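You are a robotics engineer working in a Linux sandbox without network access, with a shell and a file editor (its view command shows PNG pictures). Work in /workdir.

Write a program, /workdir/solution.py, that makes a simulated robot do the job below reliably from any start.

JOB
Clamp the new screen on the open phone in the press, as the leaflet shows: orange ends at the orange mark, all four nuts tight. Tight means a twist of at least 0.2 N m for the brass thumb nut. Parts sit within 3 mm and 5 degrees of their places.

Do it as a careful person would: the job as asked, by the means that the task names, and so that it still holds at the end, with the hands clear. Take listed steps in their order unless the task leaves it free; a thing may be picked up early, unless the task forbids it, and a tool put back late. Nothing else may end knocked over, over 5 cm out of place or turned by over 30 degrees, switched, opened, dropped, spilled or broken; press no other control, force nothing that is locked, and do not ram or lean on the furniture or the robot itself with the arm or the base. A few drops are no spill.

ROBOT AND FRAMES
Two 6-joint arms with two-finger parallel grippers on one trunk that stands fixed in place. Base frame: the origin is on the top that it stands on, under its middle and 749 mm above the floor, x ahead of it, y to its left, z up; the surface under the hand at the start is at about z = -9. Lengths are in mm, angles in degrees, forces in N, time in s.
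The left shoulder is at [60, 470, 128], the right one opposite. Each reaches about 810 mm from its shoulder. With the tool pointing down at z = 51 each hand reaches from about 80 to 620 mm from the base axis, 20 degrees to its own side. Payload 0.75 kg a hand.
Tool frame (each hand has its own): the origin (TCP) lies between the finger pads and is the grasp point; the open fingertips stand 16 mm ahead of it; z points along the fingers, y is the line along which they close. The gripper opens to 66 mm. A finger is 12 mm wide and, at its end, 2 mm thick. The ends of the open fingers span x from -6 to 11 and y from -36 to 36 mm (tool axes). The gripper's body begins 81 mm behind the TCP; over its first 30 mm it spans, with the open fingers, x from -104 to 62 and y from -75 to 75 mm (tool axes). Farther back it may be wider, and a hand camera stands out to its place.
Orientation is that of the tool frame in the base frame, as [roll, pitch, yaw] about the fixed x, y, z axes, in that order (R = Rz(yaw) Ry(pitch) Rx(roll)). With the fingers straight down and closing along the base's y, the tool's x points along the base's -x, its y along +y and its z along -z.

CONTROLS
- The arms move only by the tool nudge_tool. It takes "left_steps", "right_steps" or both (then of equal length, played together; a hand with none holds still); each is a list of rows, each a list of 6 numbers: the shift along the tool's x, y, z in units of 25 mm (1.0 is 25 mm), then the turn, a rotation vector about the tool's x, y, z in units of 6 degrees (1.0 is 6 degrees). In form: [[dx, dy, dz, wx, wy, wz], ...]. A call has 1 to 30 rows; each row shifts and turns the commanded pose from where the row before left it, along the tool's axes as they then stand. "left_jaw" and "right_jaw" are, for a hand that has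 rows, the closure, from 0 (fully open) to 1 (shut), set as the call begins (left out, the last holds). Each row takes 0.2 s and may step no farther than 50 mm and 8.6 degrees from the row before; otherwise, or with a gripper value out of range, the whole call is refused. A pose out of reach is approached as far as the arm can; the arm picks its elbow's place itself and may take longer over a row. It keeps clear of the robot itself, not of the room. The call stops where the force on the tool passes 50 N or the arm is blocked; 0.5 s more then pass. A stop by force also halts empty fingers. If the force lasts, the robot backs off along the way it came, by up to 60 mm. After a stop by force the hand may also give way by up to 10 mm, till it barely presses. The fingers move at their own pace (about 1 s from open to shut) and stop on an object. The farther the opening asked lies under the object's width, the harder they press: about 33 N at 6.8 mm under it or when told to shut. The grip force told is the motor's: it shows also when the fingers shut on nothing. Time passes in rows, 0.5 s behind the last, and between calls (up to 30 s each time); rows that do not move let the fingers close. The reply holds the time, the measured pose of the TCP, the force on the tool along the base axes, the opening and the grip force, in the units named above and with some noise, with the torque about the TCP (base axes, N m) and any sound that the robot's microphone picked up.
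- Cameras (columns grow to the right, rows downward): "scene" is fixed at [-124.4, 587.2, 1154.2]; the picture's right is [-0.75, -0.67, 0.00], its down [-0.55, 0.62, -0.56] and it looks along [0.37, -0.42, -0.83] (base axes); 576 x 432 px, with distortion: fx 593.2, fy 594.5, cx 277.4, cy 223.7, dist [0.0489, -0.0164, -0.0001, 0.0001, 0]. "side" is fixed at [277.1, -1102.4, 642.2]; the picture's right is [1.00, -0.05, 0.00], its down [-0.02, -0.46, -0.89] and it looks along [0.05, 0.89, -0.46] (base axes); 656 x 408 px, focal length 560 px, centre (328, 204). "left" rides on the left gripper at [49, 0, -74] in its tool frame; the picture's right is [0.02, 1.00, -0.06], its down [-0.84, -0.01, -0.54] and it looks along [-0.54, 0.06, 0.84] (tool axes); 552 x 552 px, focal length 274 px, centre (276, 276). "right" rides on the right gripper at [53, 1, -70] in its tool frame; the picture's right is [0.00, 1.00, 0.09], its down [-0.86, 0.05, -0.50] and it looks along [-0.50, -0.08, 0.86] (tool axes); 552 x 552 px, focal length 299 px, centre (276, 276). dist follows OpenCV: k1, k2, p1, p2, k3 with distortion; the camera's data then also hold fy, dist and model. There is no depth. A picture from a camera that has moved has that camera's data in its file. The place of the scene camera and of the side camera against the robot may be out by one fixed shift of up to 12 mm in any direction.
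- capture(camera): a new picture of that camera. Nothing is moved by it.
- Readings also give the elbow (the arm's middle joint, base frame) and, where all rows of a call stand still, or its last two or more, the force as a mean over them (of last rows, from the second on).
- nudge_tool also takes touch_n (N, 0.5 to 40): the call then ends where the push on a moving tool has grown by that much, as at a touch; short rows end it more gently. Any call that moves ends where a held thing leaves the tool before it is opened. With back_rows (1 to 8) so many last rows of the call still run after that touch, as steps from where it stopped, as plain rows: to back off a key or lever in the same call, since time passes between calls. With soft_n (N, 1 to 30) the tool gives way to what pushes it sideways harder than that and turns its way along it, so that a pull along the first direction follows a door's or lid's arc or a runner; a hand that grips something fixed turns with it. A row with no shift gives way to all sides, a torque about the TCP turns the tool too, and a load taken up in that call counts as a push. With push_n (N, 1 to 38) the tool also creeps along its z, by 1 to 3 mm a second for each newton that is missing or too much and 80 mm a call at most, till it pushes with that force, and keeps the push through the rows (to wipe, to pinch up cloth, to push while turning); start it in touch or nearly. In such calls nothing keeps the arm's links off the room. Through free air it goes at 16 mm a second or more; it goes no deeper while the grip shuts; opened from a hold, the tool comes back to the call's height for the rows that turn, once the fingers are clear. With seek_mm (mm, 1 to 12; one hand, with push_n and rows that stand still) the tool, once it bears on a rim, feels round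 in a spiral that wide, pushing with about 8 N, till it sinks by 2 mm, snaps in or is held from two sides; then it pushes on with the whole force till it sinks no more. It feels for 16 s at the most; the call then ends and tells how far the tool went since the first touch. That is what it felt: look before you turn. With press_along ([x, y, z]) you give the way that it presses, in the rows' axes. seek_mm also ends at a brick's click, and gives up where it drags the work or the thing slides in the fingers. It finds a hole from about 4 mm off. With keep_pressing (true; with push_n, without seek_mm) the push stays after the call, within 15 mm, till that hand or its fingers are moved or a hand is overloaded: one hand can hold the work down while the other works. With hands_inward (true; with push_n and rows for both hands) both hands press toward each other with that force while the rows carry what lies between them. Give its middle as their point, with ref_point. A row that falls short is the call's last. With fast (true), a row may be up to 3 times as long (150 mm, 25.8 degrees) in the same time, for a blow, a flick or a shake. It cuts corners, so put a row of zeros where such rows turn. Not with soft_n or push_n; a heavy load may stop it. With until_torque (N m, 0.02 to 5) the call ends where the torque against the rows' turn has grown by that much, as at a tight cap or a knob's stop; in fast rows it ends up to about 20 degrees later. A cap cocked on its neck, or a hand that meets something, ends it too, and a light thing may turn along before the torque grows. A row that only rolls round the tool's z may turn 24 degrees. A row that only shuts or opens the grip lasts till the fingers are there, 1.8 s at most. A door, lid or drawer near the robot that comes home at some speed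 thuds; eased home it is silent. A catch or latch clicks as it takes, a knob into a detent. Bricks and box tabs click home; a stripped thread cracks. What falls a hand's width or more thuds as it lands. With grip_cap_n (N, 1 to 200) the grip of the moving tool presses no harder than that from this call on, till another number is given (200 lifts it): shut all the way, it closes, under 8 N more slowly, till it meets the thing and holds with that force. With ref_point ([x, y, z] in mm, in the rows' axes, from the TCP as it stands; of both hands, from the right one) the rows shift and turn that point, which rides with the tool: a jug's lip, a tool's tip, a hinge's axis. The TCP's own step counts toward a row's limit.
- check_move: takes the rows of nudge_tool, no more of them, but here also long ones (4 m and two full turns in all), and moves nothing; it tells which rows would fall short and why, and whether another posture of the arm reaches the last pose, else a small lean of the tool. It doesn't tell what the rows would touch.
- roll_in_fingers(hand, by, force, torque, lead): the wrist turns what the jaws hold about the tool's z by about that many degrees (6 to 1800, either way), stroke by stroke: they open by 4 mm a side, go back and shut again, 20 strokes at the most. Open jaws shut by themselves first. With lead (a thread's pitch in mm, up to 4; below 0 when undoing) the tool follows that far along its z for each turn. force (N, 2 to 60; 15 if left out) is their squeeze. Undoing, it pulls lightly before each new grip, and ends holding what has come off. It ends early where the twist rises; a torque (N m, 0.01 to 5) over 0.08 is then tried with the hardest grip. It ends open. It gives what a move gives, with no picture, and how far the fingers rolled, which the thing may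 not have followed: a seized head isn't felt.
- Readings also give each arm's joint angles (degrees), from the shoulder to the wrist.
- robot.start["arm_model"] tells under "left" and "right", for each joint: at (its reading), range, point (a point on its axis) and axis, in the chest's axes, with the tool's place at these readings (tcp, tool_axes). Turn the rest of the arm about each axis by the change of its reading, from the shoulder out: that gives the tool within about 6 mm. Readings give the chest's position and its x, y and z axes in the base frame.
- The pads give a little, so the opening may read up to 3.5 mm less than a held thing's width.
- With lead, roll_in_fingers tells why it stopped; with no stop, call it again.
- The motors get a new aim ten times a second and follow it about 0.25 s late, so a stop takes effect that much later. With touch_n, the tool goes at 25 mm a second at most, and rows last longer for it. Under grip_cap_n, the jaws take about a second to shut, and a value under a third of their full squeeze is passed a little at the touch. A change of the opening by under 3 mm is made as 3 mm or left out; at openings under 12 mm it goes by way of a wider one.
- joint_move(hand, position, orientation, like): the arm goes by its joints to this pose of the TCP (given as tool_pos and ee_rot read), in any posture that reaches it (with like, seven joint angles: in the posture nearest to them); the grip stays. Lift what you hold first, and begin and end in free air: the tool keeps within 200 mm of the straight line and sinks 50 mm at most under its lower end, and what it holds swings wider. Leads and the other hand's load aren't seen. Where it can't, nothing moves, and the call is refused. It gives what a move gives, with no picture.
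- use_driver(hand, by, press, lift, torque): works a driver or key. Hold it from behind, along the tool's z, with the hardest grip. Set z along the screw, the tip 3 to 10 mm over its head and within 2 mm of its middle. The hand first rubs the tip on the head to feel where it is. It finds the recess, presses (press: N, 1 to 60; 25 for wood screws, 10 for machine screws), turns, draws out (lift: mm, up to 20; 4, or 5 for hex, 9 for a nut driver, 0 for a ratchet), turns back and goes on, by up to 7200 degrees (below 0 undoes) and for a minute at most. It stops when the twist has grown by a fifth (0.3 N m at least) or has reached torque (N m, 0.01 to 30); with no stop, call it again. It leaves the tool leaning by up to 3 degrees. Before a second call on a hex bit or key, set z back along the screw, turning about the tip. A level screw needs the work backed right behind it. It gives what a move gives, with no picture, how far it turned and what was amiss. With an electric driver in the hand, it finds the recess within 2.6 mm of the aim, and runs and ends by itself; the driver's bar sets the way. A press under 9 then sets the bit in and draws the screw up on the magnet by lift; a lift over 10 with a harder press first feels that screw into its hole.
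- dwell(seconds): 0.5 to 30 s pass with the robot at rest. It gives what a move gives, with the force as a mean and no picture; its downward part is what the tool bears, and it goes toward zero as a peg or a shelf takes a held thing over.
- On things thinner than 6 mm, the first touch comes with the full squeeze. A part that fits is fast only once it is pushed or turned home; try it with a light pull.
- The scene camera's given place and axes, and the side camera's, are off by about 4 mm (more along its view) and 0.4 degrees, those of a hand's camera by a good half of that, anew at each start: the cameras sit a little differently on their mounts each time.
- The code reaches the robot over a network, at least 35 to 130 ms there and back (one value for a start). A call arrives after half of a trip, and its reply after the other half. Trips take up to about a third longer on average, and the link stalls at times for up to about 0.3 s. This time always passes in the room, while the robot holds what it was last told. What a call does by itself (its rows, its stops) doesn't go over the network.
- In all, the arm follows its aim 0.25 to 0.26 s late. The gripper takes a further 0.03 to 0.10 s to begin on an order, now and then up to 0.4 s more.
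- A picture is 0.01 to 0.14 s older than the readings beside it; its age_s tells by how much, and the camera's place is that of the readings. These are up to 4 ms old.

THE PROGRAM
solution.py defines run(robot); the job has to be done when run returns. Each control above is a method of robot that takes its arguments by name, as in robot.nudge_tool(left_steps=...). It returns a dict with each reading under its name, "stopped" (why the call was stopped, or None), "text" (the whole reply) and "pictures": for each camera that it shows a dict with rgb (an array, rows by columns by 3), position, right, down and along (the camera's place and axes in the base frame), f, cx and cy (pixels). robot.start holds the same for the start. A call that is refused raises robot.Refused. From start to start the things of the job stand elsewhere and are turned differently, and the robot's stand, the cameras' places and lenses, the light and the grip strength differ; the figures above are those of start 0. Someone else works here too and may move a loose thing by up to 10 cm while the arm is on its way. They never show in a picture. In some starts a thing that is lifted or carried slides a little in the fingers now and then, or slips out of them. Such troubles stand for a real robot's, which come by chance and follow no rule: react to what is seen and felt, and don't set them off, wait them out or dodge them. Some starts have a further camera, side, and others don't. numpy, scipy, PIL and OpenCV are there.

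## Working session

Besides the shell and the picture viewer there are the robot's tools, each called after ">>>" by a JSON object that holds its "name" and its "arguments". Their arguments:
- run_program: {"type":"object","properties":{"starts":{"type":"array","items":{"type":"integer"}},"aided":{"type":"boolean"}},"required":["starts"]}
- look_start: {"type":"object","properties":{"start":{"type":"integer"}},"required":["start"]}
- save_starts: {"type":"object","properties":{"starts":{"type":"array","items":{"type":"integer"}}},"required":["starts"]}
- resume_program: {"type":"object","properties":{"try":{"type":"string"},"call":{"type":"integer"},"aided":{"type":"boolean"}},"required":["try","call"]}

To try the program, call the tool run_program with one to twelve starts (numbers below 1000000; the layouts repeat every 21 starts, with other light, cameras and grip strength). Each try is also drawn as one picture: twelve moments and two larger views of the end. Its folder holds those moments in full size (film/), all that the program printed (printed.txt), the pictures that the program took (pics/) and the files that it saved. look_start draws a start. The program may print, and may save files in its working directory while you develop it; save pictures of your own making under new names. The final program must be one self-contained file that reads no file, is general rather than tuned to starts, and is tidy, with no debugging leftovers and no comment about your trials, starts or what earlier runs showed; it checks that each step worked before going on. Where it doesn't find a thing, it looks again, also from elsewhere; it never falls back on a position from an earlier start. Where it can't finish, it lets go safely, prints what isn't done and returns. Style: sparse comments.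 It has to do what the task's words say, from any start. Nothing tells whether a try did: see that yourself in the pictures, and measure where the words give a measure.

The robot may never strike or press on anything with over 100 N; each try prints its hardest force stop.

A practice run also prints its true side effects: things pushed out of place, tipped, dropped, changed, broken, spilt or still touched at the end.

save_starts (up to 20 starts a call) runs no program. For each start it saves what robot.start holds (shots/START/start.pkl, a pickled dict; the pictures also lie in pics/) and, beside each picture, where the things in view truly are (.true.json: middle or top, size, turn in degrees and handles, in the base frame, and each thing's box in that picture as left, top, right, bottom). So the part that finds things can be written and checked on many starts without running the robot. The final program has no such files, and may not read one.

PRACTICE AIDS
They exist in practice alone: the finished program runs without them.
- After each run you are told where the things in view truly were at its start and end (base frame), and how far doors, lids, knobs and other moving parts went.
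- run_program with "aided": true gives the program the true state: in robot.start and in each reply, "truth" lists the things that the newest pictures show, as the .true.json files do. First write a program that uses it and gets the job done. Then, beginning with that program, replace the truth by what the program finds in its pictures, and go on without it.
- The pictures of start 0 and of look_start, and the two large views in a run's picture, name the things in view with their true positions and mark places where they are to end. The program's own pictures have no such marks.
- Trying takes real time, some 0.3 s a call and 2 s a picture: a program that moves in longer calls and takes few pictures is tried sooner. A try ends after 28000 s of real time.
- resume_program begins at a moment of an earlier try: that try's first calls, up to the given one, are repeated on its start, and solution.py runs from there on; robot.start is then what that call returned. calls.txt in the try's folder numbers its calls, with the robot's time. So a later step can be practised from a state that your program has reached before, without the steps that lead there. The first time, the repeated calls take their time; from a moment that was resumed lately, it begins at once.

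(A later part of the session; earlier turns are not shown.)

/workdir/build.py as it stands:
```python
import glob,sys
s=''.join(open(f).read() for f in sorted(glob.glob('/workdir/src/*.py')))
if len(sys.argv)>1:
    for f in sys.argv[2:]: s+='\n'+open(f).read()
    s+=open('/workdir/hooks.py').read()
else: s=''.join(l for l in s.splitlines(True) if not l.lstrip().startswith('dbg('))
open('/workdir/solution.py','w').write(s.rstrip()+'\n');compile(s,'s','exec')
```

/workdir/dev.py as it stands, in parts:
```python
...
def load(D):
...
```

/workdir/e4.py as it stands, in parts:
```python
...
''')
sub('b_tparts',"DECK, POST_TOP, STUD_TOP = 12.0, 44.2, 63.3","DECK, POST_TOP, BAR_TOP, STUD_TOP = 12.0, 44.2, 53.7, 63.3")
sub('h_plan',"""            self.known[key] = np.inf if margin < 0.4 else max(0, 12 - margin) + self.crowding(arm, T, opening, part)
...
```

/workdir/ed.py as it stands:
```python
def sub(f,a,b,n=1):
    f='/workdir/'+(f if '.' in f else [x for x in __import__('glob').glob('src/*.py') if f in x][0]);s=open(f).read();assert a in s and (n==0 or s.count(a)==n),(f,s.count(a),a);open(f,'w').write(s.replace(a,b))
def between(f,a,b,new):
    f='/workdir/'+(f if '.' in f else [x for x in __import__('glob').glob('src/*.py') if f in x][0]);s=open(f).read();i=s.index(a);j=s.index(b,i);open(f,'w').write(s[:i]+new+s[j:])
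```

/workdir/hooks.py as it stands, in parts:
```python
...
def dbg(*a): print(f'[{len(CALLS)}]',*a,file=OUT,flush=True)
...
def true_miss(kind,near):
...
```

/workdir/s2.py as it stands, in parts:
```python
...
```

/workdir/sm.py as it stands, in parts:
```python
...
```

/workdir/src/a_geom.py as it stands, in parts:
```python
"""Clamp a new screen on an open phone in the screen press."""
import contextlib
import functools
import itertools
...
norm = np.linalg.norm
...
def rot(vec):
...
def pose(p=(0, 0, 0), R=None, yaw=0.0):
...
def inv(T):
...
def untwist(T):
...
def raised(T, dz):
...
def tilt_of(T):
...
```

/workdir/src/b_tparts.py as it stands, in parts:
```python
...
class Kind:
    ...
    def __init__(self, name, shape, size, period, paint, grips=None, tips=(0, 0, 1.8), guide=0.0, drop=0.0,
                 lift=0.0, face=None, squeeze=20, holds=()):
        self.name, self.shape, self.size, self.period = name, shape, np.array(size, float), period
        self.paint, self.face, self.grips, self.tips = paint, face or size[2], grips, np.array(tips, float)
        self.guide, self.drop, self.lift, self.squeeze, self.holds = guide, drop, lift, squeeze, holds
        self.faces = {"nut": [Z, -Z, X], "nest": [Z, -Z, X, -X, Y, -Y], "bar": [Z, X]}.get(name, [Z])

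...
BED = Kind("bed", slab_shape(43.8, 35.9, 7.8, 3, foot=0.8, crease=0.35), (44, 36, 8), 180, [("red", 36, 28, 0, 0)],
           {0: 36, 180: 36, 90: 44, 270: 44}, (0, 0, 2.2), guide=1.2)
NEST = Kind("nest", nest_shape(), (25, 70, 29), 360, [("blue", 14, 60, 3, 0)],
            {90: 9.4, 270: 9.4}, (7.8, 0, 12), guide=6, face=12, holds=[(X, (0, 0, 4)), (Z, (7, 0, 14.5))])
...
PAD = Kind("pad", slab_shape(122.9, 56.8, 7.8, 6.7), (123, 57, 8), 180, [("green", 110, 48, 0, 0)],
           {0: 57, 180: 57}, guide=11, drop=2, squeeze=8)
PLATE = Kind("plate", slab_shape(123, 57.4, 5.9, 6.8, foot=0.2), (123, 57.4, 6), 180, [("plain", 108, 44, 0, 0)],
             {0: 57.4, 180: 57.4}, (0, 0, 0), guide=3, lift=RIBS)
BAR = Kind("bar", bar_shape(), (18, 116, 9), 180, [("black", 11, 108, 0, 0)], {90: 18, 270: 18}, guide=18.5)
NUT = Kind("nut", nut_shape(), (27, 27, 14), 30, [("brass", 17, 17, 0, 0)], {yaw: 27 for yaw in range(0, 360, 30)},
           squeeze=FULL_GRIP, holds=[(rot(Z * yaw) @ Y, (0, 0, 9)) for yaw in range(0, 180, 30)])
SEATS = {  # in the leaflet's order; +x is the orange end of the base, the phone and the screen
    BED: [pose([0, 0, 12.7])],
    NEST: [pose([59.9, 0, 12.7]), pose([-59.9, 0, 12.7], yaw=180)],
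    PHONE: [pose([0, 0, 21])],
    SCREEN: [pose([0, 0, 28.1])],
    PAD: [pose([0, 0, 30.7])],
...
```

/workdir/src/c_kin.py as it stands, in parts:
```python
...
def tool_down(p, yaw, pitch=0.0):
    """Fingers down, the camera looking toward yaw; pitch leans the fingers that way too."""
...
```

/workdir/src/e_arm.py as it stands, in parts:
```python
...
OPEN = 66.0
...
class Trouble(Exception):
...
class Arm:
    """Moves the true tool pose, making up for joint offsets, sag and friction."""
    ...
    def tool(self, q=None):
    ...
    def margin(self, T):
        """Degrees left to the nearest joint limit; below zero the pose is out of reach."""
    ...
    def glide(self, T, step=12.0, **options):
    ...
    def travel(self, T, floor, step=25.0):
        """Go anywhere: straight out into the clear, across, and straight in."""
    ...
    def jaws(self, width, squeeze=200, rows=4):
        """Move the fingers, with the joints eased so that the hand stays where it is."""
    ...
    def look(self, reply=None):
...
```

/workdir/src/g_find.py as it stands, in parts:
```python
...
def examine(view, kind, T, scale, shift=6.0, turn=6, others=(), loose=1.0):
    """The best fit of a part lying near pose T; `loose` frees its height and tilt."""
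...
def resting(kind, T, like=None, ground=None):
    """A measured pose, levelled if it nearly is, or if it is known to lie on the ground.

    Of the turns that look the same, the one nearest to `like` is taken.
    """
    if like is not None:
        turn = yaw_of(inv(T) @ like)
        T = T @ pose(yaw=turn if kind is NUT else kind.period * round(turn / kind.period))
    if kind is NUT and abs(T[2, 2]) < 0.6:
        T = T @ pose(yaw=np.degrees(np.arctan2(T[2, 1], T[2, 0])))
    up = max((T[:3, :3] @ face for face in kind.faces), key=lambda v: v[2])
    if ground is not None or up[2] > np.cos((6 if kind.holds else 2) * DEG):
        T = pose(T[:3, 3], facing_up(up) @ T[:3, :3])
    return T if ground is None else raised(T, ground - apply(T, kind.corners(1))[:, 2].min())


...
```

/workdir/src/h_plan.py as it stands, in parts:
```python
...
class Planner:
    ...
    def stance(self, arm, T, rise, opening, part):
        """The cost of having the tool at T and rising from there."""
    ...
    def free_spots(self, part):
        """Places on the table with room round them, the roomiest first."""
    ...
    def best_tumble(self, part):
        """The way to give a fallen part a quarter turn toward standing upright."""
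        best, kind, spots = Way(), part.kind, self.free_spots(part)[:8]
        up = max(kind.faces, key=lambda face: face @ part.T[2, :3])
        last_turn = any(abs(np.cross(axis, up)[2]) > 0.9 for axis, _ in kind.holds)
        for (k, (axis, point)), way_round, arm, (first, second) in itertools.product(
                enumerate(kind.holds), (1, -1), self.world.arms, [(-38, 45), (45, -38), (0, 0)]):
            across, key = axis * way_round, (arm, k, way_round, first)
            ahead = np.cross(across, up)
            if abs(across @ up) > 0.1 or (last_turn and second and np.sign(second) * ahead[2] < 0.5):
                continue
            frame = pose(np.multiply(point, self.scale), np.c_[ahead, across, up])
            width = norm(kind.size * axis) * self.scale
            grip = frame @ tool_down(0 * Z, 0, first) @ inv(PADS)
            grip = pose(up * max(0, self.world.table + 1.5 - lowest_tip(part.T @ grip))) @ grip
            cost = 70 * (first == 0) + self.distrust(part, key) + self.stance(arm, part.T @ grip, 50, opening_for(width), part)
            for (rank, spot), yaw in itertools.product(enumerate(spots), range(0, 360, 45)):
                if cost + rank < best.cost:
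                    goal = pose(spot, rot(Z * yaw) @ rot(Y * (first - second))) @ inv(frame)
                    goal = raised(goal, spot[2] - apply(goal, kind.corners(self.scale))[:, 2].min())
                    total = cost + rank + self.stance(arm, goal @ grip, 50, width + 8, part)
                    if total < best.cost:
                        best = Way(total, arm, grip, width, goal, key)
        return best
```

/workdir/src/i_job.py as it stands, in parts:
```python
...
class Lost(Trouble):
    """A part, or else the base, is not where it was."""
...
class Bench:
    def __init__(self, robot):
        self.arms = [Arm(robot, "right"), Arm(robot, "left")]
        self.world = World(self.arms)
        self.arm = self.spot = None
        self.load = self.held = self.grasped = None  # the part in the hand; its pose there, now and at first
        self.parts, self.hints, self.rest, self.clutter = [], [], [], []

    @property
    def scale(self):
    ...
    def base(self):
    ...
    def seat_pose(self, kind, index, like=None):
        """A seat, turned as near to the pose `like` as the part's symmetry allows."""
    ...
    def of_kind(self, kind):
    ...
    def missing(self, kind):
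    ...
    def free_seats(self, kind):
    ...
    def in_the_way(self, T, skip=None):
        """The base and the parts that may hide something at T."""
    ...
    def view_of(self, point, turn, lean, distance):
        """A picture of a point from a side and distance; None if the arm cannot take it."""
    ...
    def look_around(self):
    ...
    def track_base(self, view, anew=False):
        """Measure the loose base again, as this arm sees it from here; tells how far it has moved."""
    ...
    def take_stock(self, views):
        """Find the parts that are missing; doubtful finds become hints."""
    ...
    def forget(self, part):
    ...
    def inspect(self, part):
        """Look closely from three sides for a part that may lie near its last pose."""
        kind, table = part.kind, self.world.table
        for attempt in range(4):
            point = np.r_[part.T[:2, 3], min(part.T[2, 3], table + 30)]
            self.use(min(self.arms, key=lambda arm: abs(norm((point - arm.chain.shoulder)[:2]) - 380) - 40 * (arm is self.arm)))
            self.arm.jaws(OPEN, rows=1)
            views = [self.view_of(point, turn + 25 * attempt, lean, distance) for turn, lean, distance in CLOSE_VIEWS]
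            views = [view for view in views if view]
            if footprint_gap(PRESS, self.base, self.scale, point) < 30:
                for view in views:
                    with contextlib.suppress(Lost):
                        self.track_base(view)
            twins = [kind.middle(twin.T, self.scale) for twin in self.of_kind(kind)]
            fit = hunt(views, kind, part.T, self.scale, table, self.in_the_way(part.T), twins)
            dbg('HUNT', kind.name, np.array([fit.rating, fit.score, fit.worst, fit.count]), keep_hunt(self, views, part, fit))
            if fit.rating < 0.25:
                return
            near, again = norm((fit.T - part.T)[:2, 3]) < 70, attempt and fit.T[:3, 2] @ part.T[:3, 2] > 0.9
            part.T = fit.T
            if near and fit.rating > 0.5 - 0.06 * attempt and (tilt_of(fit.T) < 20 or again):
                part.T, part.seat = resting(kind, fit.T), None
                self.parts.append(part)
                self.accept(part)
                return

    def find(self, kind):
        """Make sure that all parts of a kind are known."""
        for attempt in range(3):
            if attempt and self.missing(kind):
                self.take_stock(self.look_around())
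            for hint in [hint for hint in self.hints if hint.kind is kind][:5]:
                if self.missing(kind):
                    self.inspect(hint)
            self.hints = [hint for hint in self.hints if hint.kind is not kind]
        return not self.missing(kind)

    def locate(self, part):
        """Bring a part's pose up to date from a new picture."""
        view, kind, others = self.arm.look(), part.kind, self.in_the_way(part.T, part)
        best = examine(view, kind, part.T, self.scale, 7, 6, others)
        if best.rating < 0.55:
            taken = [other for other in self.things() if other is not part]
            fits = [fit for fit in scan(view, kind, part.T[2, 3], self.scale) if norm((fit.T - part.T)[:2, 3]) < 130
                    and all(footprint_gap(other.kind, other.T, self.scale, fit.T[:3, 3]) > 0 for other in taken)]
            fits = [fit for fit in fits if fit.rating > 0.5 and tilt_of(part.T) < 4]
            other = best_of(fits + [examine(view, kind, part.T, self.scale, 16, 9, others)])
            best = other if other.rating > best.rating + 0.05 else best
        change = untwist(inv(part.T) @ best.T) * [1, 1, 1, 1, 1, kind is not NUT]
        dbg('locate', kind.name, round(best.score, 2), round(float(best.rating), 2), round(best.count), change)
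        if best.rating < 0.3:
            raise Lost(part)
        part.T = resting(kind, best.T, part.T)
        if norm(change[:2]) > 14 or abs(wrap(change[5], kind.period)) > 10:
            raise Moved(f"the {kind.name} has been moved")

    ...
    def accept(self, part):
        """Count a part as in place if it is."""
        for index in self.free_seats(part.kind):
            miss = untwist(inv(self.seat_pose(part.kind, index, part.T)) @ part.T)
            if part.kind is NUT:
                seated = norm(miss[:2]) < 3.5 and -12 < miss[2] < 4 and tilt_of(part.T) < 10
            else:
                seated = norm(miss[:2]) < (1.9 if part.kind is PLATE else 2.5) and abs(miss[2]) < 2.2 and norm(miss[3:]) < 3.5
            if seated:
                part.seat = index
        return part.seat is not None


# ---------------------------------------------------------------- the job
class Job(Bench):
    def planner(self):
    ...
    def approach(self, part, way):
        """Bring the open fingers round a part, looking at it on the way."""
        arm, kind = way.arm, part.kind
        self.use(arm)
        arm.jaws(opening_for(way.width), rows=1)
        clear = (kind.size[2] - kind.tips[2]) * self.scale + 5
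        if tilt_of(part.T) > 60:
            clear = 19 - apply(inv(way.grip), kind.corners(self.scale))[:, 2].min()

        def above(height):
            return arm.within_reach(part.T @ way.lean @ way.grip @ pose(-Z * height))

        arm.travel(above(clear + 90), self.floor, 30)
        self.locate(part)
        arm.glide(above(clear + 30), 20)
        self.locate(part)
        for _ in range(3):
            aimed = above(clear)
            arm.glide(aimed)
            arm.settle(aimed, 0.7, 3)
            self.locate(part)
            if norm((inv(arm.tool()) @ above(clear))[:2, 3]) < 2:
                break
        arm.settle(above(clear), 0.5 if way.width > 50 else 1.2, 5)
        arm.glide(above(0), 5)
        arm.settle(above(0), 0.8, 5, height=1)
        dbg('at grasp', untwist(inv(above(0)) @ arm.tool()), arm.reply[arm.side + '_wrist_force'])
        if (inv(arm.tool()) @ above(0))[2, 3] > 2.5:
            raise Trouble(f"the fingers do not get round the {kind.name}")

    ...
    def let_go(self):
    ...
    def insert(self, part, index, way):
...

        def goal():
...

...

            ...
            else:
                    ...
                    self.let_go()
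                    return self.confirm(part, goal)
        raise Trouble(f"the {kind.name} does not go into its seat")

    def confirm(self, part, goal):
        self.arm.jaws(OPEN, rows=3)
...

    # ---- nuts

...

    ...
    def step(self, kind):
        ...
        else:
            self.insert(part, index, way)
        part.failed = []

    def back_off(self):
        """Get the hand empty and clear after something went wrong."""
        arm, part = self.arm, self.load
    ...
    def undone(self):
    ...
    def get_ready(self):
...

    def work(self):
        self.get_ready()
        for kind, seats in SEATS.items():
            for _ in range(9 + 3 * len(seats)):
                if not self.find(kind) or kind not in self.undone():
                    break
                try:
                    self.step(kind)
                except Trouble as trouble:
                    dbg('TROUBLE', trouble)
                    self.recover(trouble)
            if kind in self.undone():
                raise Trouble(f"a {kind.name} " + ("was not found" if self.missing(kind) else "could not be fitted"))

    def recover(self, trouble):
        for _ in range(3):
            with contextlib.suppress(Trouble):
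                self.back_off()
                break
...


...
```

```bash
cd /workdir && cat > /tmp/e.py <<'EOF'
from ed import *
sub('g_find','''    if like is not None:
        turn = yaw_of''','''    if kind.period == 180 and T[2, 2] < -0.3:
        T = T @ pose(Z * kind.size[2], rot(X * 180))
    if like is not None:
        turn = yaw_of''')
sub('b_tparts','"bar": [Z, X]}','"bar": [Z, X, -X]}')
sub('b_tparts','{90: 18, 270: 18}, guide=18.5)','{90: 18, 270: 18}, guide=18.5,\n           holds=[(Z, (0, 0, 4.5))])')
sub('h_plan','''        for (k, (axis, point)), way_round, arm, (first, second) in itertools.product(
                enumerate(kind.holds), (1, -1), self.world.arms, [(-38, 45), (45, -38), (0, 0)]):''','''        pitches, topple = ([(0, 0)], 50) if kind is BAR else ([(-38, 45), (45, -38), (0, 0)], 0)
        for (k, (axis, point)), way_round, arm, (first, second) in itertools.product(
                enumerate(kind.holds), (1, -1), self.world.arms, pitches):''')
sub('h_plan','rot(Y * (first - second)))','rot(Y * (first - second) + X * topple))')
sub('i_job','''            near, again = norm((fit.T - part.T)[:2, 3]) < 70, attempt and fit.T[:3, 2] @ part.T[:3, 2] > 0.9
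            part.T = fit.T
            if near and fit.rating > 0.5 - 0.06 * attempt and (tilt_of(fit.T) < 20 or again):
                part.T, part.seat = resting(kind, fit.T), None
''','''            before, part.T, part.seat = part.T, resting(kind, fit.T), None
            plausible = tilt_of(part.T) < 20 or (attempt and part.T[:3, 2] @ before[:3, 2] > 0.9)
            if plausible and norm((part.T - before)[:2, 3]) < 70 and fit.rating > 0.5 - 0.06 * attempt:
''')
sub('i_job','''        arm.travel(above(clear + 90), self.floor, 30)
''','''        arm.travel(max((above(clear + gap) for gap in (90, 70, 50, 30)), key=lambda T: min(0, arm.margin(T))), self.floor, 30)
''')
sub('i_job','if tilt_of(part.T) > 60:\n                return part, None','if tilt_of(part.T) > 60 and kind.holds:\n                return part, None')
sub('i_job','''                    return self.confirm(part, goal)
''','''                    part.seat = index
                    self.arm.jaws(OPEN, rows=3)
                    return self.confirm([part], self.arm.look())
''')
between('i_job','    def confirm(self, part, goal):','    # ---- nuts','''    def confirm(self, parts, view):
        """Make sure that parts lie in their seats."""
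        self.track_base(view)
        for part in parts:
            seat = self.seat_pose(part.kind, part.seat, part.T)
            fit = examine(view, part.kind, seat, self.scale, 3, 3, self.in_the_way(part.T, part), 0.5)
            dbg('CONFIRM', part.kind.name, round(float(fit.rating), 2), untwist(inv(seat) @ fit.T), true_miss(part.kind, seat))
            part.T, part.seat = fit.T, None
            if fit.rating < 0.35 or not self.accept(part):
                raise Lost(part)

''')
sub('i_job','''            self.insert(part, index, way)
        part.failed = []
''','''            self.insert(part, index, way)
        part.failed = []
        if kind is NEST and not self.free_seats(NEST):
            self.confirm(self.of_kind(BED) + self.of_kind(NEST), self.view_of(self.base[:3, 3], 0, 5, 230) or self.arm.look())
''')
between('i_job','    def find(self, kind):','    def locate(self, part):','''    def find(self, kind):
        """Follow the hints to missing parts of a kind; failing that, look everywhere again."""
        for hint in [hint for hint in self.hints if hint.kind is kind][:5]:
            if self.missing(kind):
                self.inspect(hint)
        self.hints = [hint for hint in self.hints if hint.kind is not kind]
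        if self.missing(kind):
            self.searches[kind] += 1
            self.take_stock(self.look_around())

''')
sub('i_job','''self.clutter = [], [], [], []
''','''self.clutter = [], [], [], []
        self.searches = collections.Counter()
''')
between('i_job','    def work(self):','    def recover(self, trouble):','''    def work(self):
        self.get_ready()
        steps = collections.Counter()
        while self.undone():
            kind = self.undone()[0]
            steps[kind] += 1
            if self.missing(kind) and self.searches[kind] > 3:
                raise Trouble(f"a {kind.name} was not found")
            if steps[kind] > 20 + 8 * len(SEATS[kind]):
                raise Trouble(f"a {kind.name} could not be fitted")
            try:
                (self.find if self.missing(kind) else self.step)(kind)
            except Trouble as trouble:
                dbg('TROUBLE', trouble)
                with contextlib.suppress(Trouble):
                    self.recover(trouble)

''')
sub('a_geom','import contextlib\n','import collections\nimport contextlib\n')
EOF
python3 /tmp/e.py; head -22 src/a_geom.py
```

```text
"""Clamp a new screen on an open phone in the screen press."""
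import collections
import contextlib
import functools
import itertools

import cv2
import numpy as np
from scipy.spatial import ConvexHull
from scipy.spatial.transform import Rotation

X, Y, Z = np.eye(3)
DEG = np.pi / 180
norm = np.linalg.norm


# ---------------------------------------------------------------- poses (mm, degrees)

def rot(vec):
    return cv2.Rodrigues(np.asarray(vec, float) * DEG)[0]
```

```bash
cd /workdir && cat > /tmp/e.py <<'EOF'
from ed import *
sub('i_job','''            if self.missing(kind):
                self.inspect(hint)
        self.hints = [hint for hint in self.hints if hint.kind is not kind]
''','''            self.hints.remove(hint)
            if self.missing(kind):
                self.inspect(hint)
''')
EOF
python3 /tmp/e.py; cat > chaos.py <<'EOF'
_send=Arm.send;RNG=np.random.default_rng();DROPS={PAD:1,PLATE:1,BAR:2,NUT:4};SIDE=[1]
def send(s,aims,**extra):
    if JOB.load and not extra and len(aims)>3 and DROPS.get(JOB.load.kind) and not (JOB.load.kind is BAR and SIDE) and s.tool()[2,3]>JOB.world.table+60 and norm((s.tool(aims[-1])-s.tool(aims[0]))[:2,3])>25 and RNG.random()<0.6:
        k=min(len(aims)-1,RNG.integers(2,len(aims)+4));_send(s,aims[:k]);_send(s,(aims+aims[-1:]*3)[k:k+2],**{s.side+'_jaw':max(0,1-(s.width+14)/66)});s.jaws(0,20,6)
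        DROPS[JOB.load.kind]-=1;raise Trouble('CHAOS drop '+JOB.load.kind.name)
    return _send(s,aims,**extra)
Arm.send=send
_insert=Job.insert
def insert(s,part,index,way):
    if part.kind is BAR and SIDE:
        pl=s.planner();arm=s.arm
        c,T=min(((pl.stance(arm,T,50,25,part),T) for spot in pl.free_spots(part)[:6] for yaw in range(0,360,45) for T in [pose(spot+19*Z,rot(Z*yaw)@rot(X*69))@tool_down(0*Z,0)]),key=lambda a:a[0])
        if c<60:
            arm.travel(raised(T,50),s.carry_floor,20);arm.glide(T,5);s.let_go();s.forget(part);SIDE.pop();raise Trouble('CHAOS drop barside')
        SIDE.pop()
    return _insert(s,part,index,way)
Job.insert=insert
EOF
python3 build.py dev chaos.py; python3 lint.py | grep -v "unused local"
```

```text
undefined save_state in step
undefined load_state in resumed
unused ['os', 'resumed']
unknown attr set()
long [934, 1013, 1147, 1513, 1521, 1819, 1926, 1927, 1935, 1937, 1955, 1958, 1969, 1970, 1975, 1976, 1981, 1983, 1991]
```

>>> {"name": "run_program", "arguments": {"starts": [123,127,128,131,136,138,145], "aided": true}}

```text
start 123: the program ran to its end; ended at 2622 s after 1597 calls; force stops 25, the hardest at 71 N; side effects: none; picture: runs/028_start123/film.png
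truly, at the start (base frame, mm): press base middle [377.0, -42.0, 32.0], turned -84.0 degrees; blue end nest middle [437.0, 163.0, 14.0], turned 124.0 degrees; blue end nest middle [443.0, 291.0, 14.0], turned 168.0 degrees; red bed block middle [203.0, 81.0, 3.0], turned -139.0 degrees; open phone body middle [476.0, -248.0, 14.0], turned -83.0 degrees; new screen middle [364.0, -255.0, 11.0], turned 97.0 degrees; green rubber pad middle [488.0, -1.0, 3.0], turned -84.0 degrees; pressure plate middle [283.0, -269.0, 13.0], turned 93.0 degrees; black cross bar middle [201.0, 361.0, 4.0], turned 96.0 degrees; black cross bar middle [174.0, -91.0, 4.0], turned -94.0 degrees; brass thumb nut middle [304.0, 99.0, 7.0], turned -44.0 degrees; brass thumb nut middle [117.0, 176.0, 7.0], turned 9.0 degrees; brass thumb nut middle [297.0, 173.0, 7.0], turned 156.0 degrees; brass thumb nut middle [391.0, 356.0, 7.0], turned -55.0 degrees; ribbed rest middle [368.0, -257.0, 5.0], turned -83.0 degrees; silver shield can middle [316.0, -440.0, 12.0], turned -92.0 degrees
truly, at the end (base frame, mm): press base middle [377.0, -42.0, 32.0], turned -84.0 degrees; blue end nest middle [384.0, -104.0, 29.0], turned -83.0 degrees; blue end nest middle [370.0, 19.0, 29.0], turned 96.0 degrees; red bed block middle [377.0, -43.0, 18.0], turned 96.0 degrees; open phone body middle [376.0, -42.0, 26.0], turned -84.0 degrees; new screen middle [377.0, -42.0, 31.0], turned -84.0 degrees; green rubber pad middle [378.0, -42.0, 36.0], turned -84.0 degrees; pressure plate middle [378.0, -43.0, 43.0], turned 97.0 degrees; black cross bar middle [111.0, 45.0, 4.0], turned 175.0 degrees; black cross bar middle [197.0, 1.0, 4.0], turned 95.0 degrees; brass thumb nut middle [304.0, 99.0, 7.0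], turned -44.0 degrees; brass thumb nut middle [117.0, 176.0, 7.0], turned 9.0 degrees; brass thumb nut middle [296.0, 170.0, 7.0], turned 155.0 degrees; brass thumb nut middle [412.0, 326.0, 7.0], turned 155.0 degrees; silver shield can middle [316.0, -440.0, 12.0], turned -92.0 degrees; white sim reader middle [314.0, -518.0, 12.0], turned -92.0 degrees
Stopped, as a bar could not be fitted. Not done: bar, nut.

start 127: the program ran to its end; ended at 2604 s after 1695 calls; force stops 36, the hardest at 57 N; side effects: none; picture: runs/028_start127/film.png
truly, at the start (base frame, mm): press base middle [293.0, 77.0, 25.0], turned 93.0 degrees; blue end nest middle [183.0, -7.0, 8.0], turned -144.0 degrees; blue end nest middle [28.0, 316.0, 8.0], turned -161.0 degrees; red bed block middle [122.0, 88.0, -2.0], turned -69.0 degrees; open phone body middle [259.0, -181.0, 9.0], turned -90.0 degrees; new screen middle [342.0, -173.0, 7.0], turned 106.0 degrees; green rubber pad middle [417.0, 55.0, -2.0], turned -73.0 degrees; pressure plate middle [441.0, -162.0, 9.0], turned 115.0 degrees; black cross bar middle [252.0, 252.0, -2.0], turned -70.0 degrees; black cross bar middle [266.0, 438.0, -2.0], turned 32.0 degrees; brass thumb nut middle [205.0, 290.0, 1.0], turned 82.0 degrees; brass thumb nut middle [89.0, 340.0, 1.0], turned 159.0 degrees; brass thumb nut middle [358.0, 288.0, 1.0], turned 173.0 degrees; brass thumb nut middle [175.0, 377.0, 1.0], turned -23.0 degrees; green main board middle [401.0, -454.0, 7.0], turned -67.0 degrees; brown link board middle [326.0, -439.0, 5.0], turned -67.0 degrees
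truly, at the end (base frame, mm): press base middle [293.0, 77.0, 25.0], turned 93.0 degrees; blue end nest middle [291.0, 135.0, 22.0], turned 93.0 degrees; blue end nest middle [296.0, 19.0, 22.0], turned -87.0 degrees; red bed block middle [294.0, 78.0, 11.0], turned -87.0 degrees; open phone body middle [293.0, 77.0, 19.0], turned 93.0 degrees; new screen middle [294.0, 78.0, 23.0], turned 93.0 degrees; green rubber pad middle [294.0, 79.0, 29.0], turned -87.0 degrees; pressure plate middle [294.0, 78.0, 35.0], turned 93.0 degrees; black cross bar middle [254.0, 270.0, -2.0], turned -85.0 degrees; black cross bar middle [267.0, 441.0, -2.0], turned 34.0 degrees; brass thumb nut middle [205.0, 290.0, 1.0], turned 82.0 degrees; brass thumb nut middle [89.0, 340.0, 1.0], turned 159.0 degrees; brass thumb nut middle [358.0, 288.0, 1.0], turned 173.0 degrees; brass thumb nut middle [175.0, 377.0, 1.0], turned -23.0 degrees; white sim reader middle [295.0, -494.0, 6.0], turned -67.0 degrees; brown link board middle [326.0, -439.0, 5.0], turned -67.0 degrees
Stopped, as a bar could not be fitted. Not done: bar, nut.

start 128: the program ran to its end; ended at 2363 s after 1620 calls; force stops 2, the hardest at 50 N; side effects: none; picture: runs/028_start128/film.png
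truly, at the start (base frame, mm): press base middle [293.0, -19.0, 30.0], turned -97.0 degrees; blue end nest middle [429.0, 95.0, 12.0], turned -42.0 degrees; blue end nest middle [135.0, 58.0, 12.0], turned -101.0 degrees; red bed block middle [167.0, -40.0, 1.0], turned 106.0 degrees; open phone body middle [395.0, -260.0, 11.0], turned -97.0 degrees; new screen middle [309.0, -224.0, 9.0], turned 70.0 degrees; green rubber pad middle [429.0, -25.0, 1.0], turned -86.0 degrees; pressure plate middle [223.0, -199.0, 11.0], turned 73.0 degrees; black cross bar middle [312.0, 171.0, 1.0], turned 77.0 degrees; black cross bar middle [225.0, 306.0, 1.0], turned 176.0 degrees; brass thumb nut middle [83.0, 165.0, 4.0], turned 9.0 degrees; brass thumb nut middle [164.0, 178.0, 4.0], turned 24.0 degrees; brass thumb nut middle [136.0, 126.0, 4.0], turned 137.0 degrees; brass thumb nut middle [334.0, 230.0, 4.0], turned 131.0 degrees; leaflet middle [588.0, -30.0, 135.0], turned -91.0 degrees; ribbed rest middle [308.0, -227.0, 2.0], turned -105.0 degrees
truly, at the end (base frame, mm): press base middle [293.0, -19.0, 30.0], turned -97.0 degrees; blue end nest middle [301.0, 45.0, 27.0], turned 83.0 degrees; blue end nest middle [285.0, -82.0, 27.0], turned -97.0 degrees; red bed block middle [292.0, -20.0, 16.0], turned 83.0 degrees; open phone body middle [294.0, -18.0, 24.0], turned -97.0 degrees; new screen middle [293.0, -18.0, 29.0], turned -97.0 degrees; green rubber pad middle [293.0, -17.0, 34.0], turned -97.0 degrees; pressure plate middle [292.0, -19.0, 42.0], turned 83.0 degrees; black cross bar middle [312.0, 170.0, 1.0], turned 77.0 degrees; black cross bar middle [229.0, 306.0, 1.0], turned 174.0 degrees; brass thumb nut middle [83.0, 165.0, 4.0], turned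 9.0 degrees; brass thumb nut middle [164.0, 178.0, 4.0], turned 24.0 degrees; brass thumb nut middle [136.0, 126.0, 4.0], turned 137.0 degrees; brass thumb nut middle [334.0, 230.0, 4.0], turned 131.0 degrees; brown link board middle [276.0, -447.0, 8.0], turned -97.0 degrees; green main board middle [341.0, -496.0, 9.0], turned -97.0 degrees
Stopped, as a bar could not be fitted. Not done: bar, nut.

start 131: the program ran to its end; ended at 2501 s after 1642 calls; force stops 17, the hardest at 52 N; side effects: none; picture: runs/028_start131/film.png
truly, at the start (base frame, mm): press base middle [235.0, 20.0, 23.0], turned 13.0 degrees; blue end nest middle [276.0, 169.0, 6.0], turned -60.0 degrees; blue end nest middle [431.0, 215.0, 6.0], turned 56.0 degrees; red bed block middle [468.0, 352.0, -5.0], turned 97.0 degrees; open phone body middle [316.0, -234.0, 6.0], turned 103.0 degrees; new screen middle [389.0, -196.0, 4.0], turned -77.0 degrees; green rubber pad middle [468.0, -3.0, -5.0], turned -68.0 degrees; pressure plate middle [474.0, -165.0, 6.0], turned -65.0 degrees; black cross bar middle [314.0, 454.0, -5.0], turned 16.0 degrees; black cross bar middle [162.0, 182.0, -5.0], turned 19.0 degrees; brass thumb nut middle [81.0, 298.0, -2.0], turned -80.0 degrees; brass thumb nut middle [151.0, 318.0, -2.0], turned -52.0 degrees; brass thumb nut middle [267.0, 232.0, -2.0], turned -111.0 degrees; brass thumb nut middle [303.0, 278.0, -2.0], turned 74.0 degrees; ribbed rest middle [391.0, -194.0, -3.0], turned -73.0 degrees; frame glue carton middle [593.0, 412.0, 29.0], turned -115.0 degrees
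truly, at the end (base frame, mm): press base middle [235.0, 19.0, 23.0], turned 13.0 degrees; blue end nest middle [175.0, 5.0, 20.0], turned -167.0 degrees; blue end nest middle [295.0, 32.0, 20.0], turned 13.0 degrees; red bed block middle [235.0, 20.0, 9.0], turned 13.0 degrees; open phone body middle [235.0, 18.0, 17.0], turned 13.0 degrees; new screen middle [234.0, 19.0, 22.0], turned 13.0 degrees; green rubber pad middle [234.0, 18.0, 27.0], turned 13.0 degrees; pressure plate middle [236.0, 20.0, 35.0], turned -167.0 degrees; black cross bar middle [313.0, 454.0, -5.0], turned 15.0 degrees; black cross bar middle [265.0, 135.0, -5.0], turned -79.0 degrees; brass thumb nut middle [81.0, 298.0, -2.0], turned -80.0 degrees; brass thumb nut middle [151.0, 318.0, -2.0], turned -52.0 degrees; brass thumb nut middle [267.0, 232.0, -2.0], turned -111.0 degrees; brass thumb nut middle [303.0, 278.0, -2.0], turned 74.0 degrees; white sim reader middle [306.0, -512.0, 3.0], turned -70.0 degrees; brown link board middle [343.0, -453.0, 2.0], turned -70.0 degrees
Stopped, as a bar could not be fitted. Not done: bar, nut.

start 136: the program ran to its end; ended at 2598 s after 1765 calls; force stops 0; side effects: press bar0 was dropped, not set down; picture: runs/028_start136/film.png
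truly, at the start (base frame, mm): press base middle [369.0, -19.0, 33.0], turned -95.0 degrees; blue end nest middle [263.0, 168.0, 15.0], turned -81.0 degrees; blue end nest middle [539.0, 241.0, 15.0], turned -168.0 degrees; red bed block middle [434.0, 342.0, 3.0], turned 85.0 degrees; open phone body middle [242.0, -192.0, 13.0], turned 77.0 degrees; new screen middle [339.0, -213.0, 11.0], turned 83.0 degrees; green rubber pad middle [482.0, -45.0, 3.0], turned -95.0 degrees; pressure plate middle [436.0, -222.0, 13.0], turned -98.0 degrees; black cross bar middle [237.0, -1.0, 4.0], turned -176.0 degrees; black cross bar middle [395.0, 131.0, 4.0], turned 98.0 degrees; brass thumb nut middle [127.0, 241.0, 7.0], turned 162.0 degrees; brass thumb nut middle [265.0, 281.0, 7.0], turned -3.0 degrees; brass thumb nut middle [384.0, 261.0, 7.0], turned -125.0 degrees; brass thumb nut middle [455.0, 214.0, 7.0], turned 24.0 degrees; ribbed rest middle [337.0, -208.0, 4.0], turned -97.0 degrees; frame glue carton middle [613.0, 385.0, 45.0], turned -31.0 degrees
truly, at the end (base frame, mm): press base middle [369.0, -19.0, 33.0], turned -95.0 degrees; blue end nest middle [363.0, -83.0, 30.0], turned -95.0 degrees; blue end nest middle [375.0, 45.0, 30.0], turned 85.0 degrees; red bed block middle [369.0, -18.0, 18.0], turned -95.0 degrees; open phone body middle [369.0, -18.0, 26.0], turned -95.0 degrees; new screen middle [370.0, -18.0, 31.0], turned -95.0 degrees; green rubber pad middle [370.0, -18.0, 37.0], turned -95.0 degrees; pressure plate middle [370.0, -19.0, 45.0], turned 85.0 degrees; black cross bar middle [212.0, 126.0, 4.0], turned -176.0 degrees; black cross bar middle [395.0, 133.0, 4.0], turned 98.0 degrees; brass thumb nut middle [127.0, 241.0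, 7.0], turned 162.0 degrees; brass thumb nut middle [265.0, 281.0, 7.0], turned -3.0 degrees; brass thumb nut middle [384.0, 261.0, 7.0], turned -125.0 degrees; brass thumb nut middle [455.0, 214.0, 7.0], turned 24.0 degrees; brown link board middle [290.0, -440.0, 10.0], turned -79.0 degrees; green main board middle [364.0, -474.0, 11.0], turned -79.0 degrees
Stopped, as a bar could not be fitted. Not done: bar, nut.

start 138: the program ran to its end; ended at 2889 s after 1766 calls; force stops 0; side effects: none; picture: runs/028_start138/film.png
truly, at the start (base frame, mm): press base middle [178.0, -31.0, 26.0], turned -72.0 degrees; blue end nest middle [312.0, -35.0, 8.0], turned -69.0 degrees; blue end nest middle [391.0, 355.0, 8.0], turned -170.0 degrees; red bed block middle [223.0, 160.0, -4.0], turned -1.0 degrees; open phone body middle [434.0, -217.0, 8.0], turned 104.0 degrees; new screen middle [353.0, -229.0, 5.0], turned -77.0 degrees; green rubber pad middle [415.0, 6.0, -4.0], turned -99.0 degrees; pressure plate middle [272.0, -255.0, 7.0], turned 93.0 degrees; black cross bar middle [98.0, 319.0, -3.0], turned -23.0 degrees; black cross bar middle [109.0, 132.0, -3.0], turned -88.0 degrees; brass thumb nut middle [343.0, 133.0, 0.0], turned 58.0 degrees; brass thumb nut middle [244.0, 359.0, 0.0], turned -172.0 degrees; brass thumb nut middle [295.0, 213.0, 0.0], turned 64.0 degrees; brass thumb nut middle [288.0, 272.0, 0.0], turned -111.0 degrees; frame glue carton middle [546.0, 431.0, 28.0], turned -86.0 degrees; leaflet middle [579.0, 12.0, 123.0], turned -89.0 degrees
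truly, at the end (base frame, mm): press base middle [178.0, -31.0, 26.0], turned -72.0 degrees; blue end nest middle [197.0, -91.0, 23.0], turned -72.0 degrees; blue end nest middle [159.0, 29.0, 23.0], turned 108.0 degrees; red bed block middle [178.0, -31.0, 11.0], turned -72.0 degrees; open phone body middle [178.0, -30.0, 19.0], turned -72.0 degrees; new screen middle [178.0, -30.0, 24.0], turned -72.0 degrees; green rubber pad middle [178.0, -31.0, 30.0], turned 108.0 degrees; pressure plate middle [178.0, -32.0, 37.0], turned -72.0 degrees; black cross bar middle [101.0, 321.0, -3.0], turned -26.0 degrees; black cross bar middle [108.0, 135.0, -3.0], turned -88.0 degrees; brass thumb nut middle [343.0, 133.0, 0.0], turned 58.0 degrees; brass thumb nut middle [244.0, 359.0, 0.0], turned -172.0 degrees; brass thumb nut middle [295.0, 213.0, 0.0], turned 64.0 degrees; brass thumb nut middle [288.0, 272.0, 0.0], turned -111.0 degrees; brown link board middle [310.0, -445.0, 5.0], turned -66.0 degrees; white sim reader middle [274.0, -503.0, 6.0], turned -66.0 degrees
Stopped, as a bar could not be fitted. Not done: bar, nut.

start 145: the program ran to its end; ended at 2806 s after 1665 calls; force stops 30, the hardest at 54 N; side effects: none; picture: runs/028_start145/film.png
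truly, at the start (base frame, mm): press base middle [263.0, 58.0, 26.0], turned -122.0 degrees; blue end nest middle [257.0, 409.0, 10.0], turned 43.0 degrees; blue end nest middle [406.0, 157.0, 10.0], turned -101.0 degrees; red bed block middle [421.0, 359.0, 0.0], turned 102.0 degrees; open phone body middle [165.0, -176.0, 11.0], turned -99.0 degrees; new screen middle [250.0, -191.0, 9.0], turned 59.0 degrees; green rubber pad middle [426.0, -22.0, 0.0], turned -90.0 degrees; pressure plate middle [342.0, -205.0, 10.0], turned 78.0 degrees; black cross bar middle [89.0, 333.0, 0.0], turned 122.0 degrees; black cross bar middle [303.0, 214.0, 0.0], turned 89.0 degrees; brass thumb nut middle [106.0, 213.0, 3.0], turned 172.0 degrees; brass thumb nut middle [263.0, 284.0, 3.0], turned 66.0 degrees; brass thumb nut middle [163.0, 220.0, 3.0], turned -23.0 degrees; brass thumb nut middle [311.0, 288.0, 3.0], turned 172.0 degrees; frame glue carton middle [515.0, 430.0, 33.0], turned -58.0 degrees; ribbed rest middle [250.0, -188.0, 1.0], turned -98.0 degrees
truly, at the end (base frame, mm): press base middle [263.0, 58.0, 26.0], turned -122.0 degrees; blue end nest middle [232.0, 9.0, 23.0], turned -122.0 degrees; blue end nest middle [294.0, 107.0, 23.0], turned 58.0 degrees; red bed block middle [264.0, 58.0, 13.0], turned -122.0 degrees; open phone body middle [263.0, 59.0, 21.0], turned -122.0 degrees; new screen middle [263.0, 58.0, 25.0], turned -122.0 degrees; green rubber pad middle [262.0, 57.0, 30.0], turned 58.0 degrees; pressure plate middle [263.0, 57.0, 37.0], turned -122.0 degrees; black cross bar middle [89.0, 332.0, 0.0], turned 122.0 degrees; black cross bar middle [309.0, 215.0, 0.0], turned 90.0 degrees; brass thumb nut middle [106.0, 213.0, 3.0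], turned 172.0 degrees; brass thumb nut middle [263.0, 284.0, 3.0], turned 66.0 degrees; brass thumb nut middle [163.0, 220.0, 3.0], turned -23.0 degrees; brass thumb nut middle [307.0, 286.0, 3.0], turned 172.0 degrees; brown link board middle [271.0, -460.0, 8.0], turned -72.0 degrees; green main board middle [352.0, -479.0, 9.0], turned -72.0 degrees
Stopped, as a bar could not be fitted. Not done: bar, nut.
```

```bash
cd /workdir; python3 sm.py 028 | grep '^==' | cut -c1-200; python3 s2.py 028 | cut -c1-400
```

```text
== 028_start123 L 18 [1597] cpu 146 t 2621.7 moves 41 SLID 6 downs 10 nutdowns 0 hard Stopped, as a bar could not be fitted. Not done: bar, nut.
== 028_start127 L 1 [1695] cpu 149 t 2603.8 moves 46 SLID 1 downs 13 nutdowns 0 hard Stopped, as a bar could not be fitted. Not done: bar, nut.
== 028_start128 L 2 [1620] cpu 144 t 2362.6 moves 43 SLID 1 downs 11 nutdowns 0 hard Stopped, as a bar could not be fitted. Not done: bar, nut.
== 028_start131 L 5 [1642] cpu 155 t 2500.9 moves 44 SLID 3 downs 10 nutdowns 0 hard Stopped, as a bar could not be fitted. Not done: bar, nut.
== 028_start136 L 10 [1765] cpu 154 t 2597.9 moves 44 SLID 1 downs 10 nutdowns 0 hard Stopped, as a bar could not be fitted. Not done: bar, nut.
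== 028_start138 L 12 [1766] cpu 131 t 2889.3 moves 44 SLID 15 downs 10 nutdowns 0 hard Stopped, as a bar could not be fitted. Not done: bar, nut.
== 028_start145 L 19 [1665] cpu 153 t 2805.4 moves 43 SLID 14 downs 11 nutdowns 0 hard Stopped, as a bar could not be fitted. Not done: bar, nut.
028_start123 via 403:!right arm stopped (stopped in row 11 (righ! 438:!right arm stopped (stopped in row 10 (righ! 474:!right arm stopped (stopped in row 11 (righ! 509:!right arm stopped (stopped in row 10 (righ! 547:!thing is in the left arm's way! 
  582:slip (bar .81 z3 e2 t176/0) 624:!thing is in the left arm's way! 669:!thing is in the left arm's way! (bar .78 z3 e2 t177/0) 709:!thing is in the left arm's way! 748:!left arm stopped (stopped in row 10 (left ! 787:!thing is in the right arm's way! 820:!right arm stopped (stopped in row 10 (righ! 856:!right arm stopped (stopped in row 10 (righ! 894:!left arm stopped (stopped in row 10 (left 
  1394:slip (bar .78 z3 e3 t1/0) 1430:!right arm stopped (stopped in row 10 (righ! 1470:!left arm stopped (stopped in row 10 (left ! 1510:!right arm stopped (stopped in row 10 (righ! 1545:!left arm stopped (stopped in row 10 (left ! 1581:!left arm stopped (stopped in row 10 (left !
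028_start127 
  282:drop-pad (pad .77 z34 e5 t39/39) (pad .75 z33 e5 t39/39) 309:!thing is in the left arm's way! 
  381:drop-plate (pla .84 z3 e5 t5/6) 458:!left arm stopped (stopped in row 11 (left ! 493:!left arm stopped (stopped (left hand): the! 528:!left arm stopped (stopped (left hand): the! 563:!thing is in the left arm's way! 600:!left arm stopped (stopped in row 11 (left ! 636:!left arm stopped (stopped (left hand): the! 671:!left arm stopped (stopped (left hand): the! 703:!left arm stopped (stopped 
028_start128 
  285:slip (pad .83 z3 e6 t1/0) 
  322:drop-pad (pad .82 z3 e6 t1/0) 443:!thing is in the left arm's way! 
  472:slip (bar .75 z2 e4 t178/0) 512:!thing is in the left arm's way! 548:!thing is in the left arm's way! 584:!thing is in the left arm's way! 619:!thing is in the left arm's way! 655:!thing is in the left arm's way! 689:!thing is in the left arm's way! 724:!thing is in the left arm's way! 760:!thing is in the left arm's way! 796:!thing is in the left arm's way! 830:!left arm stopped (stopped (l
  1457:slip (bar .74 z2 e3 t179/0) 1493:!thing is in the left arm's way! 1529:!thing is in the left arm's way! 1567:!thing is in the left arm's way! 1603:!thing is in the left arm's way!
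028_start131 
  201:slip (pho .85 z4 e6 t6/6) 
  310:drop-pad (pad .82 z5 e5 t17/18) 
  385:drop-plate (pla .80 z40 e4 t5/5) 464:!thing is in the left arm's way! 499:!thing is in the left arm's way! 534:!left arm stopped (stopped (left hand): the! 569:!thing is in the left arm's way! 603:!thing is in the left arm's way! 
  631:slip (bar .79 z-3 e5 t4/0) 667:!left arm stopped (stopped (left hand): the! 704:!left arm stopped (stopped (left hand): the! 741:!left arm stopped (stopped (left hand): the! 777:!thing is in the left arm's way! 812:!thing is in the left arm's way! 847:!left arm stopped (stopped (left hand): the! 883:!thing is in the left arm's way! 918:!left arm stopped (stopped (left hand): the! 
  949:slip (bar .81 z-3 e5 t0/180) 984:!left arm stopped (stopped (left hand): the! 1021:!left arm stopped (stopped (left hand): the! 1058:!left arm stopped (stopped (left hand): the! 1094:!thing is in the left arm's way! 1129:!thing is in the left arm's way! 1167:!left arm stopped (stopped (left hand): the! 1205:!left arm stopped (stopped (left hand): the! 1240:!thing is in the left arm's way! 12
028_start136 
  285:drop-pad (pad .72 z3 e5 t1/180) (pad .79 z5 e5 t1/180) 
  370:drop-plate (pla .66 z14 e5 t6/6) 450:!thing is in the left arm's way! 488:!thing is in the left arm's way! 525:!thing is in the right arm's way! 562:!thing is in the right arm's way! 602:!thing is in the left arm's way! 641:!thing is in the left arm's way! 684:!thing is in the right arm's way! 725:!thing is in the right arm's way! 761:!thing is in the left arm's way! 798:!thing is in the lef
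028_start138 
  346:drop-plate (pla .80 z4 e3 t7/7) 423:!thing is in the left arm's way! 461:!thing is in the left arm's way! 503:!thing is in the left arm's way! 541:!thing is in the left arm's way! 577:!thing is in the left arm's way! 617:!thing is in the left arm's way! 655:!thing is in the left arm's way! 693:!thing is in the left arm's way! 732:!thing is in the left arm's way! 768:!thing is in the left arm
028_start145 89:!bed has been moved! 
  350:drop-plate (pla .86 z3 e3 t3/3) 432:!left arm stopped (stopped (left hand): the! 471:!left arm stopped (stopped (left hand): the! 509:!left arm stopped (stopped (left hand): the! 547:!left arm stopped (stopped (left hand): the! 584:!left arm stopped (stopped (left hand): the! (bar .77 z0 e3 t180/0) 629:!left arm stopped (stopped (left hand): the! 666:!left arm stopped (stopped (left hand): t
```

```bash
cd /workdir && sed -i 's/(\[(0, 0)\], 50) if kind is BAR/([(0, 0)], 36) if kind is BAR/' src/h_plan.py && cat > chaos.py <<'EOF'
_send=Arm.send;RNG=np.random.default_rng();DROPS={BAR:2,NUT:4}
def send(s,aims,**extra):
    if JOB.load and not extra and len(aims)>3 and DROPS.get(JOB.load.kind) and s.tool()[2,3]>JOB.world.table+60 and norm((s.tool(aims[-1])-s.tool(aims[0]))[:2,3])>25 and RNG.random()<0.6:
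        DROPS[JOB.load.kind]-=1;k=min(len(aims)-1,RNG.integers(2,len(aims)+4));_send(s,aims[:k]);_send(s,(aims+aims[-1:]*3)[k:k+2],**{s.side+'_jaw':max(0,1-(s.width+14)/66)});s.jaws(0,20,6)
        raise Trouble('CHAOS drop '+JOB.load.kind.name)
    return _send(s,aims,**extra)
Arm.send=send
EOF
python3 build.py dev chaos.py; grep -h "CONFIRM bed" runs/028*/out.txt | cut -c1-60 | sed -n '2~2p'
```

```text
[224] CONFIRM bed 0.73 [ 1.59 -0.99  0.53  0.03  0.06 -0.02]
[189] CONFIRM bed 0.75 [ 0.8  -0.42 -0.41 -0.05 -0.06  0.38]
[193] CONFIRM bed 0.7 [-1.37  0.71  0.17 -0.06  0.05  0.08] 
[180] CONFIRM bed 0.58 [-1.02  0.92  0.25  0.14 -0.03  0.24]
[192] CONFIRM bed 0.64 [-0.13 -0.78  0.01  0.08 -0.04 -0.19]
[197] CONFIRM bed 0.81 [-0.82 -0.09  0.39 -0.05  0.02 -0.39]
[206] CONFIRM bed 0.59 [-0.42  0.17 -0.25 -0.08 -0.02 -0.04]
```

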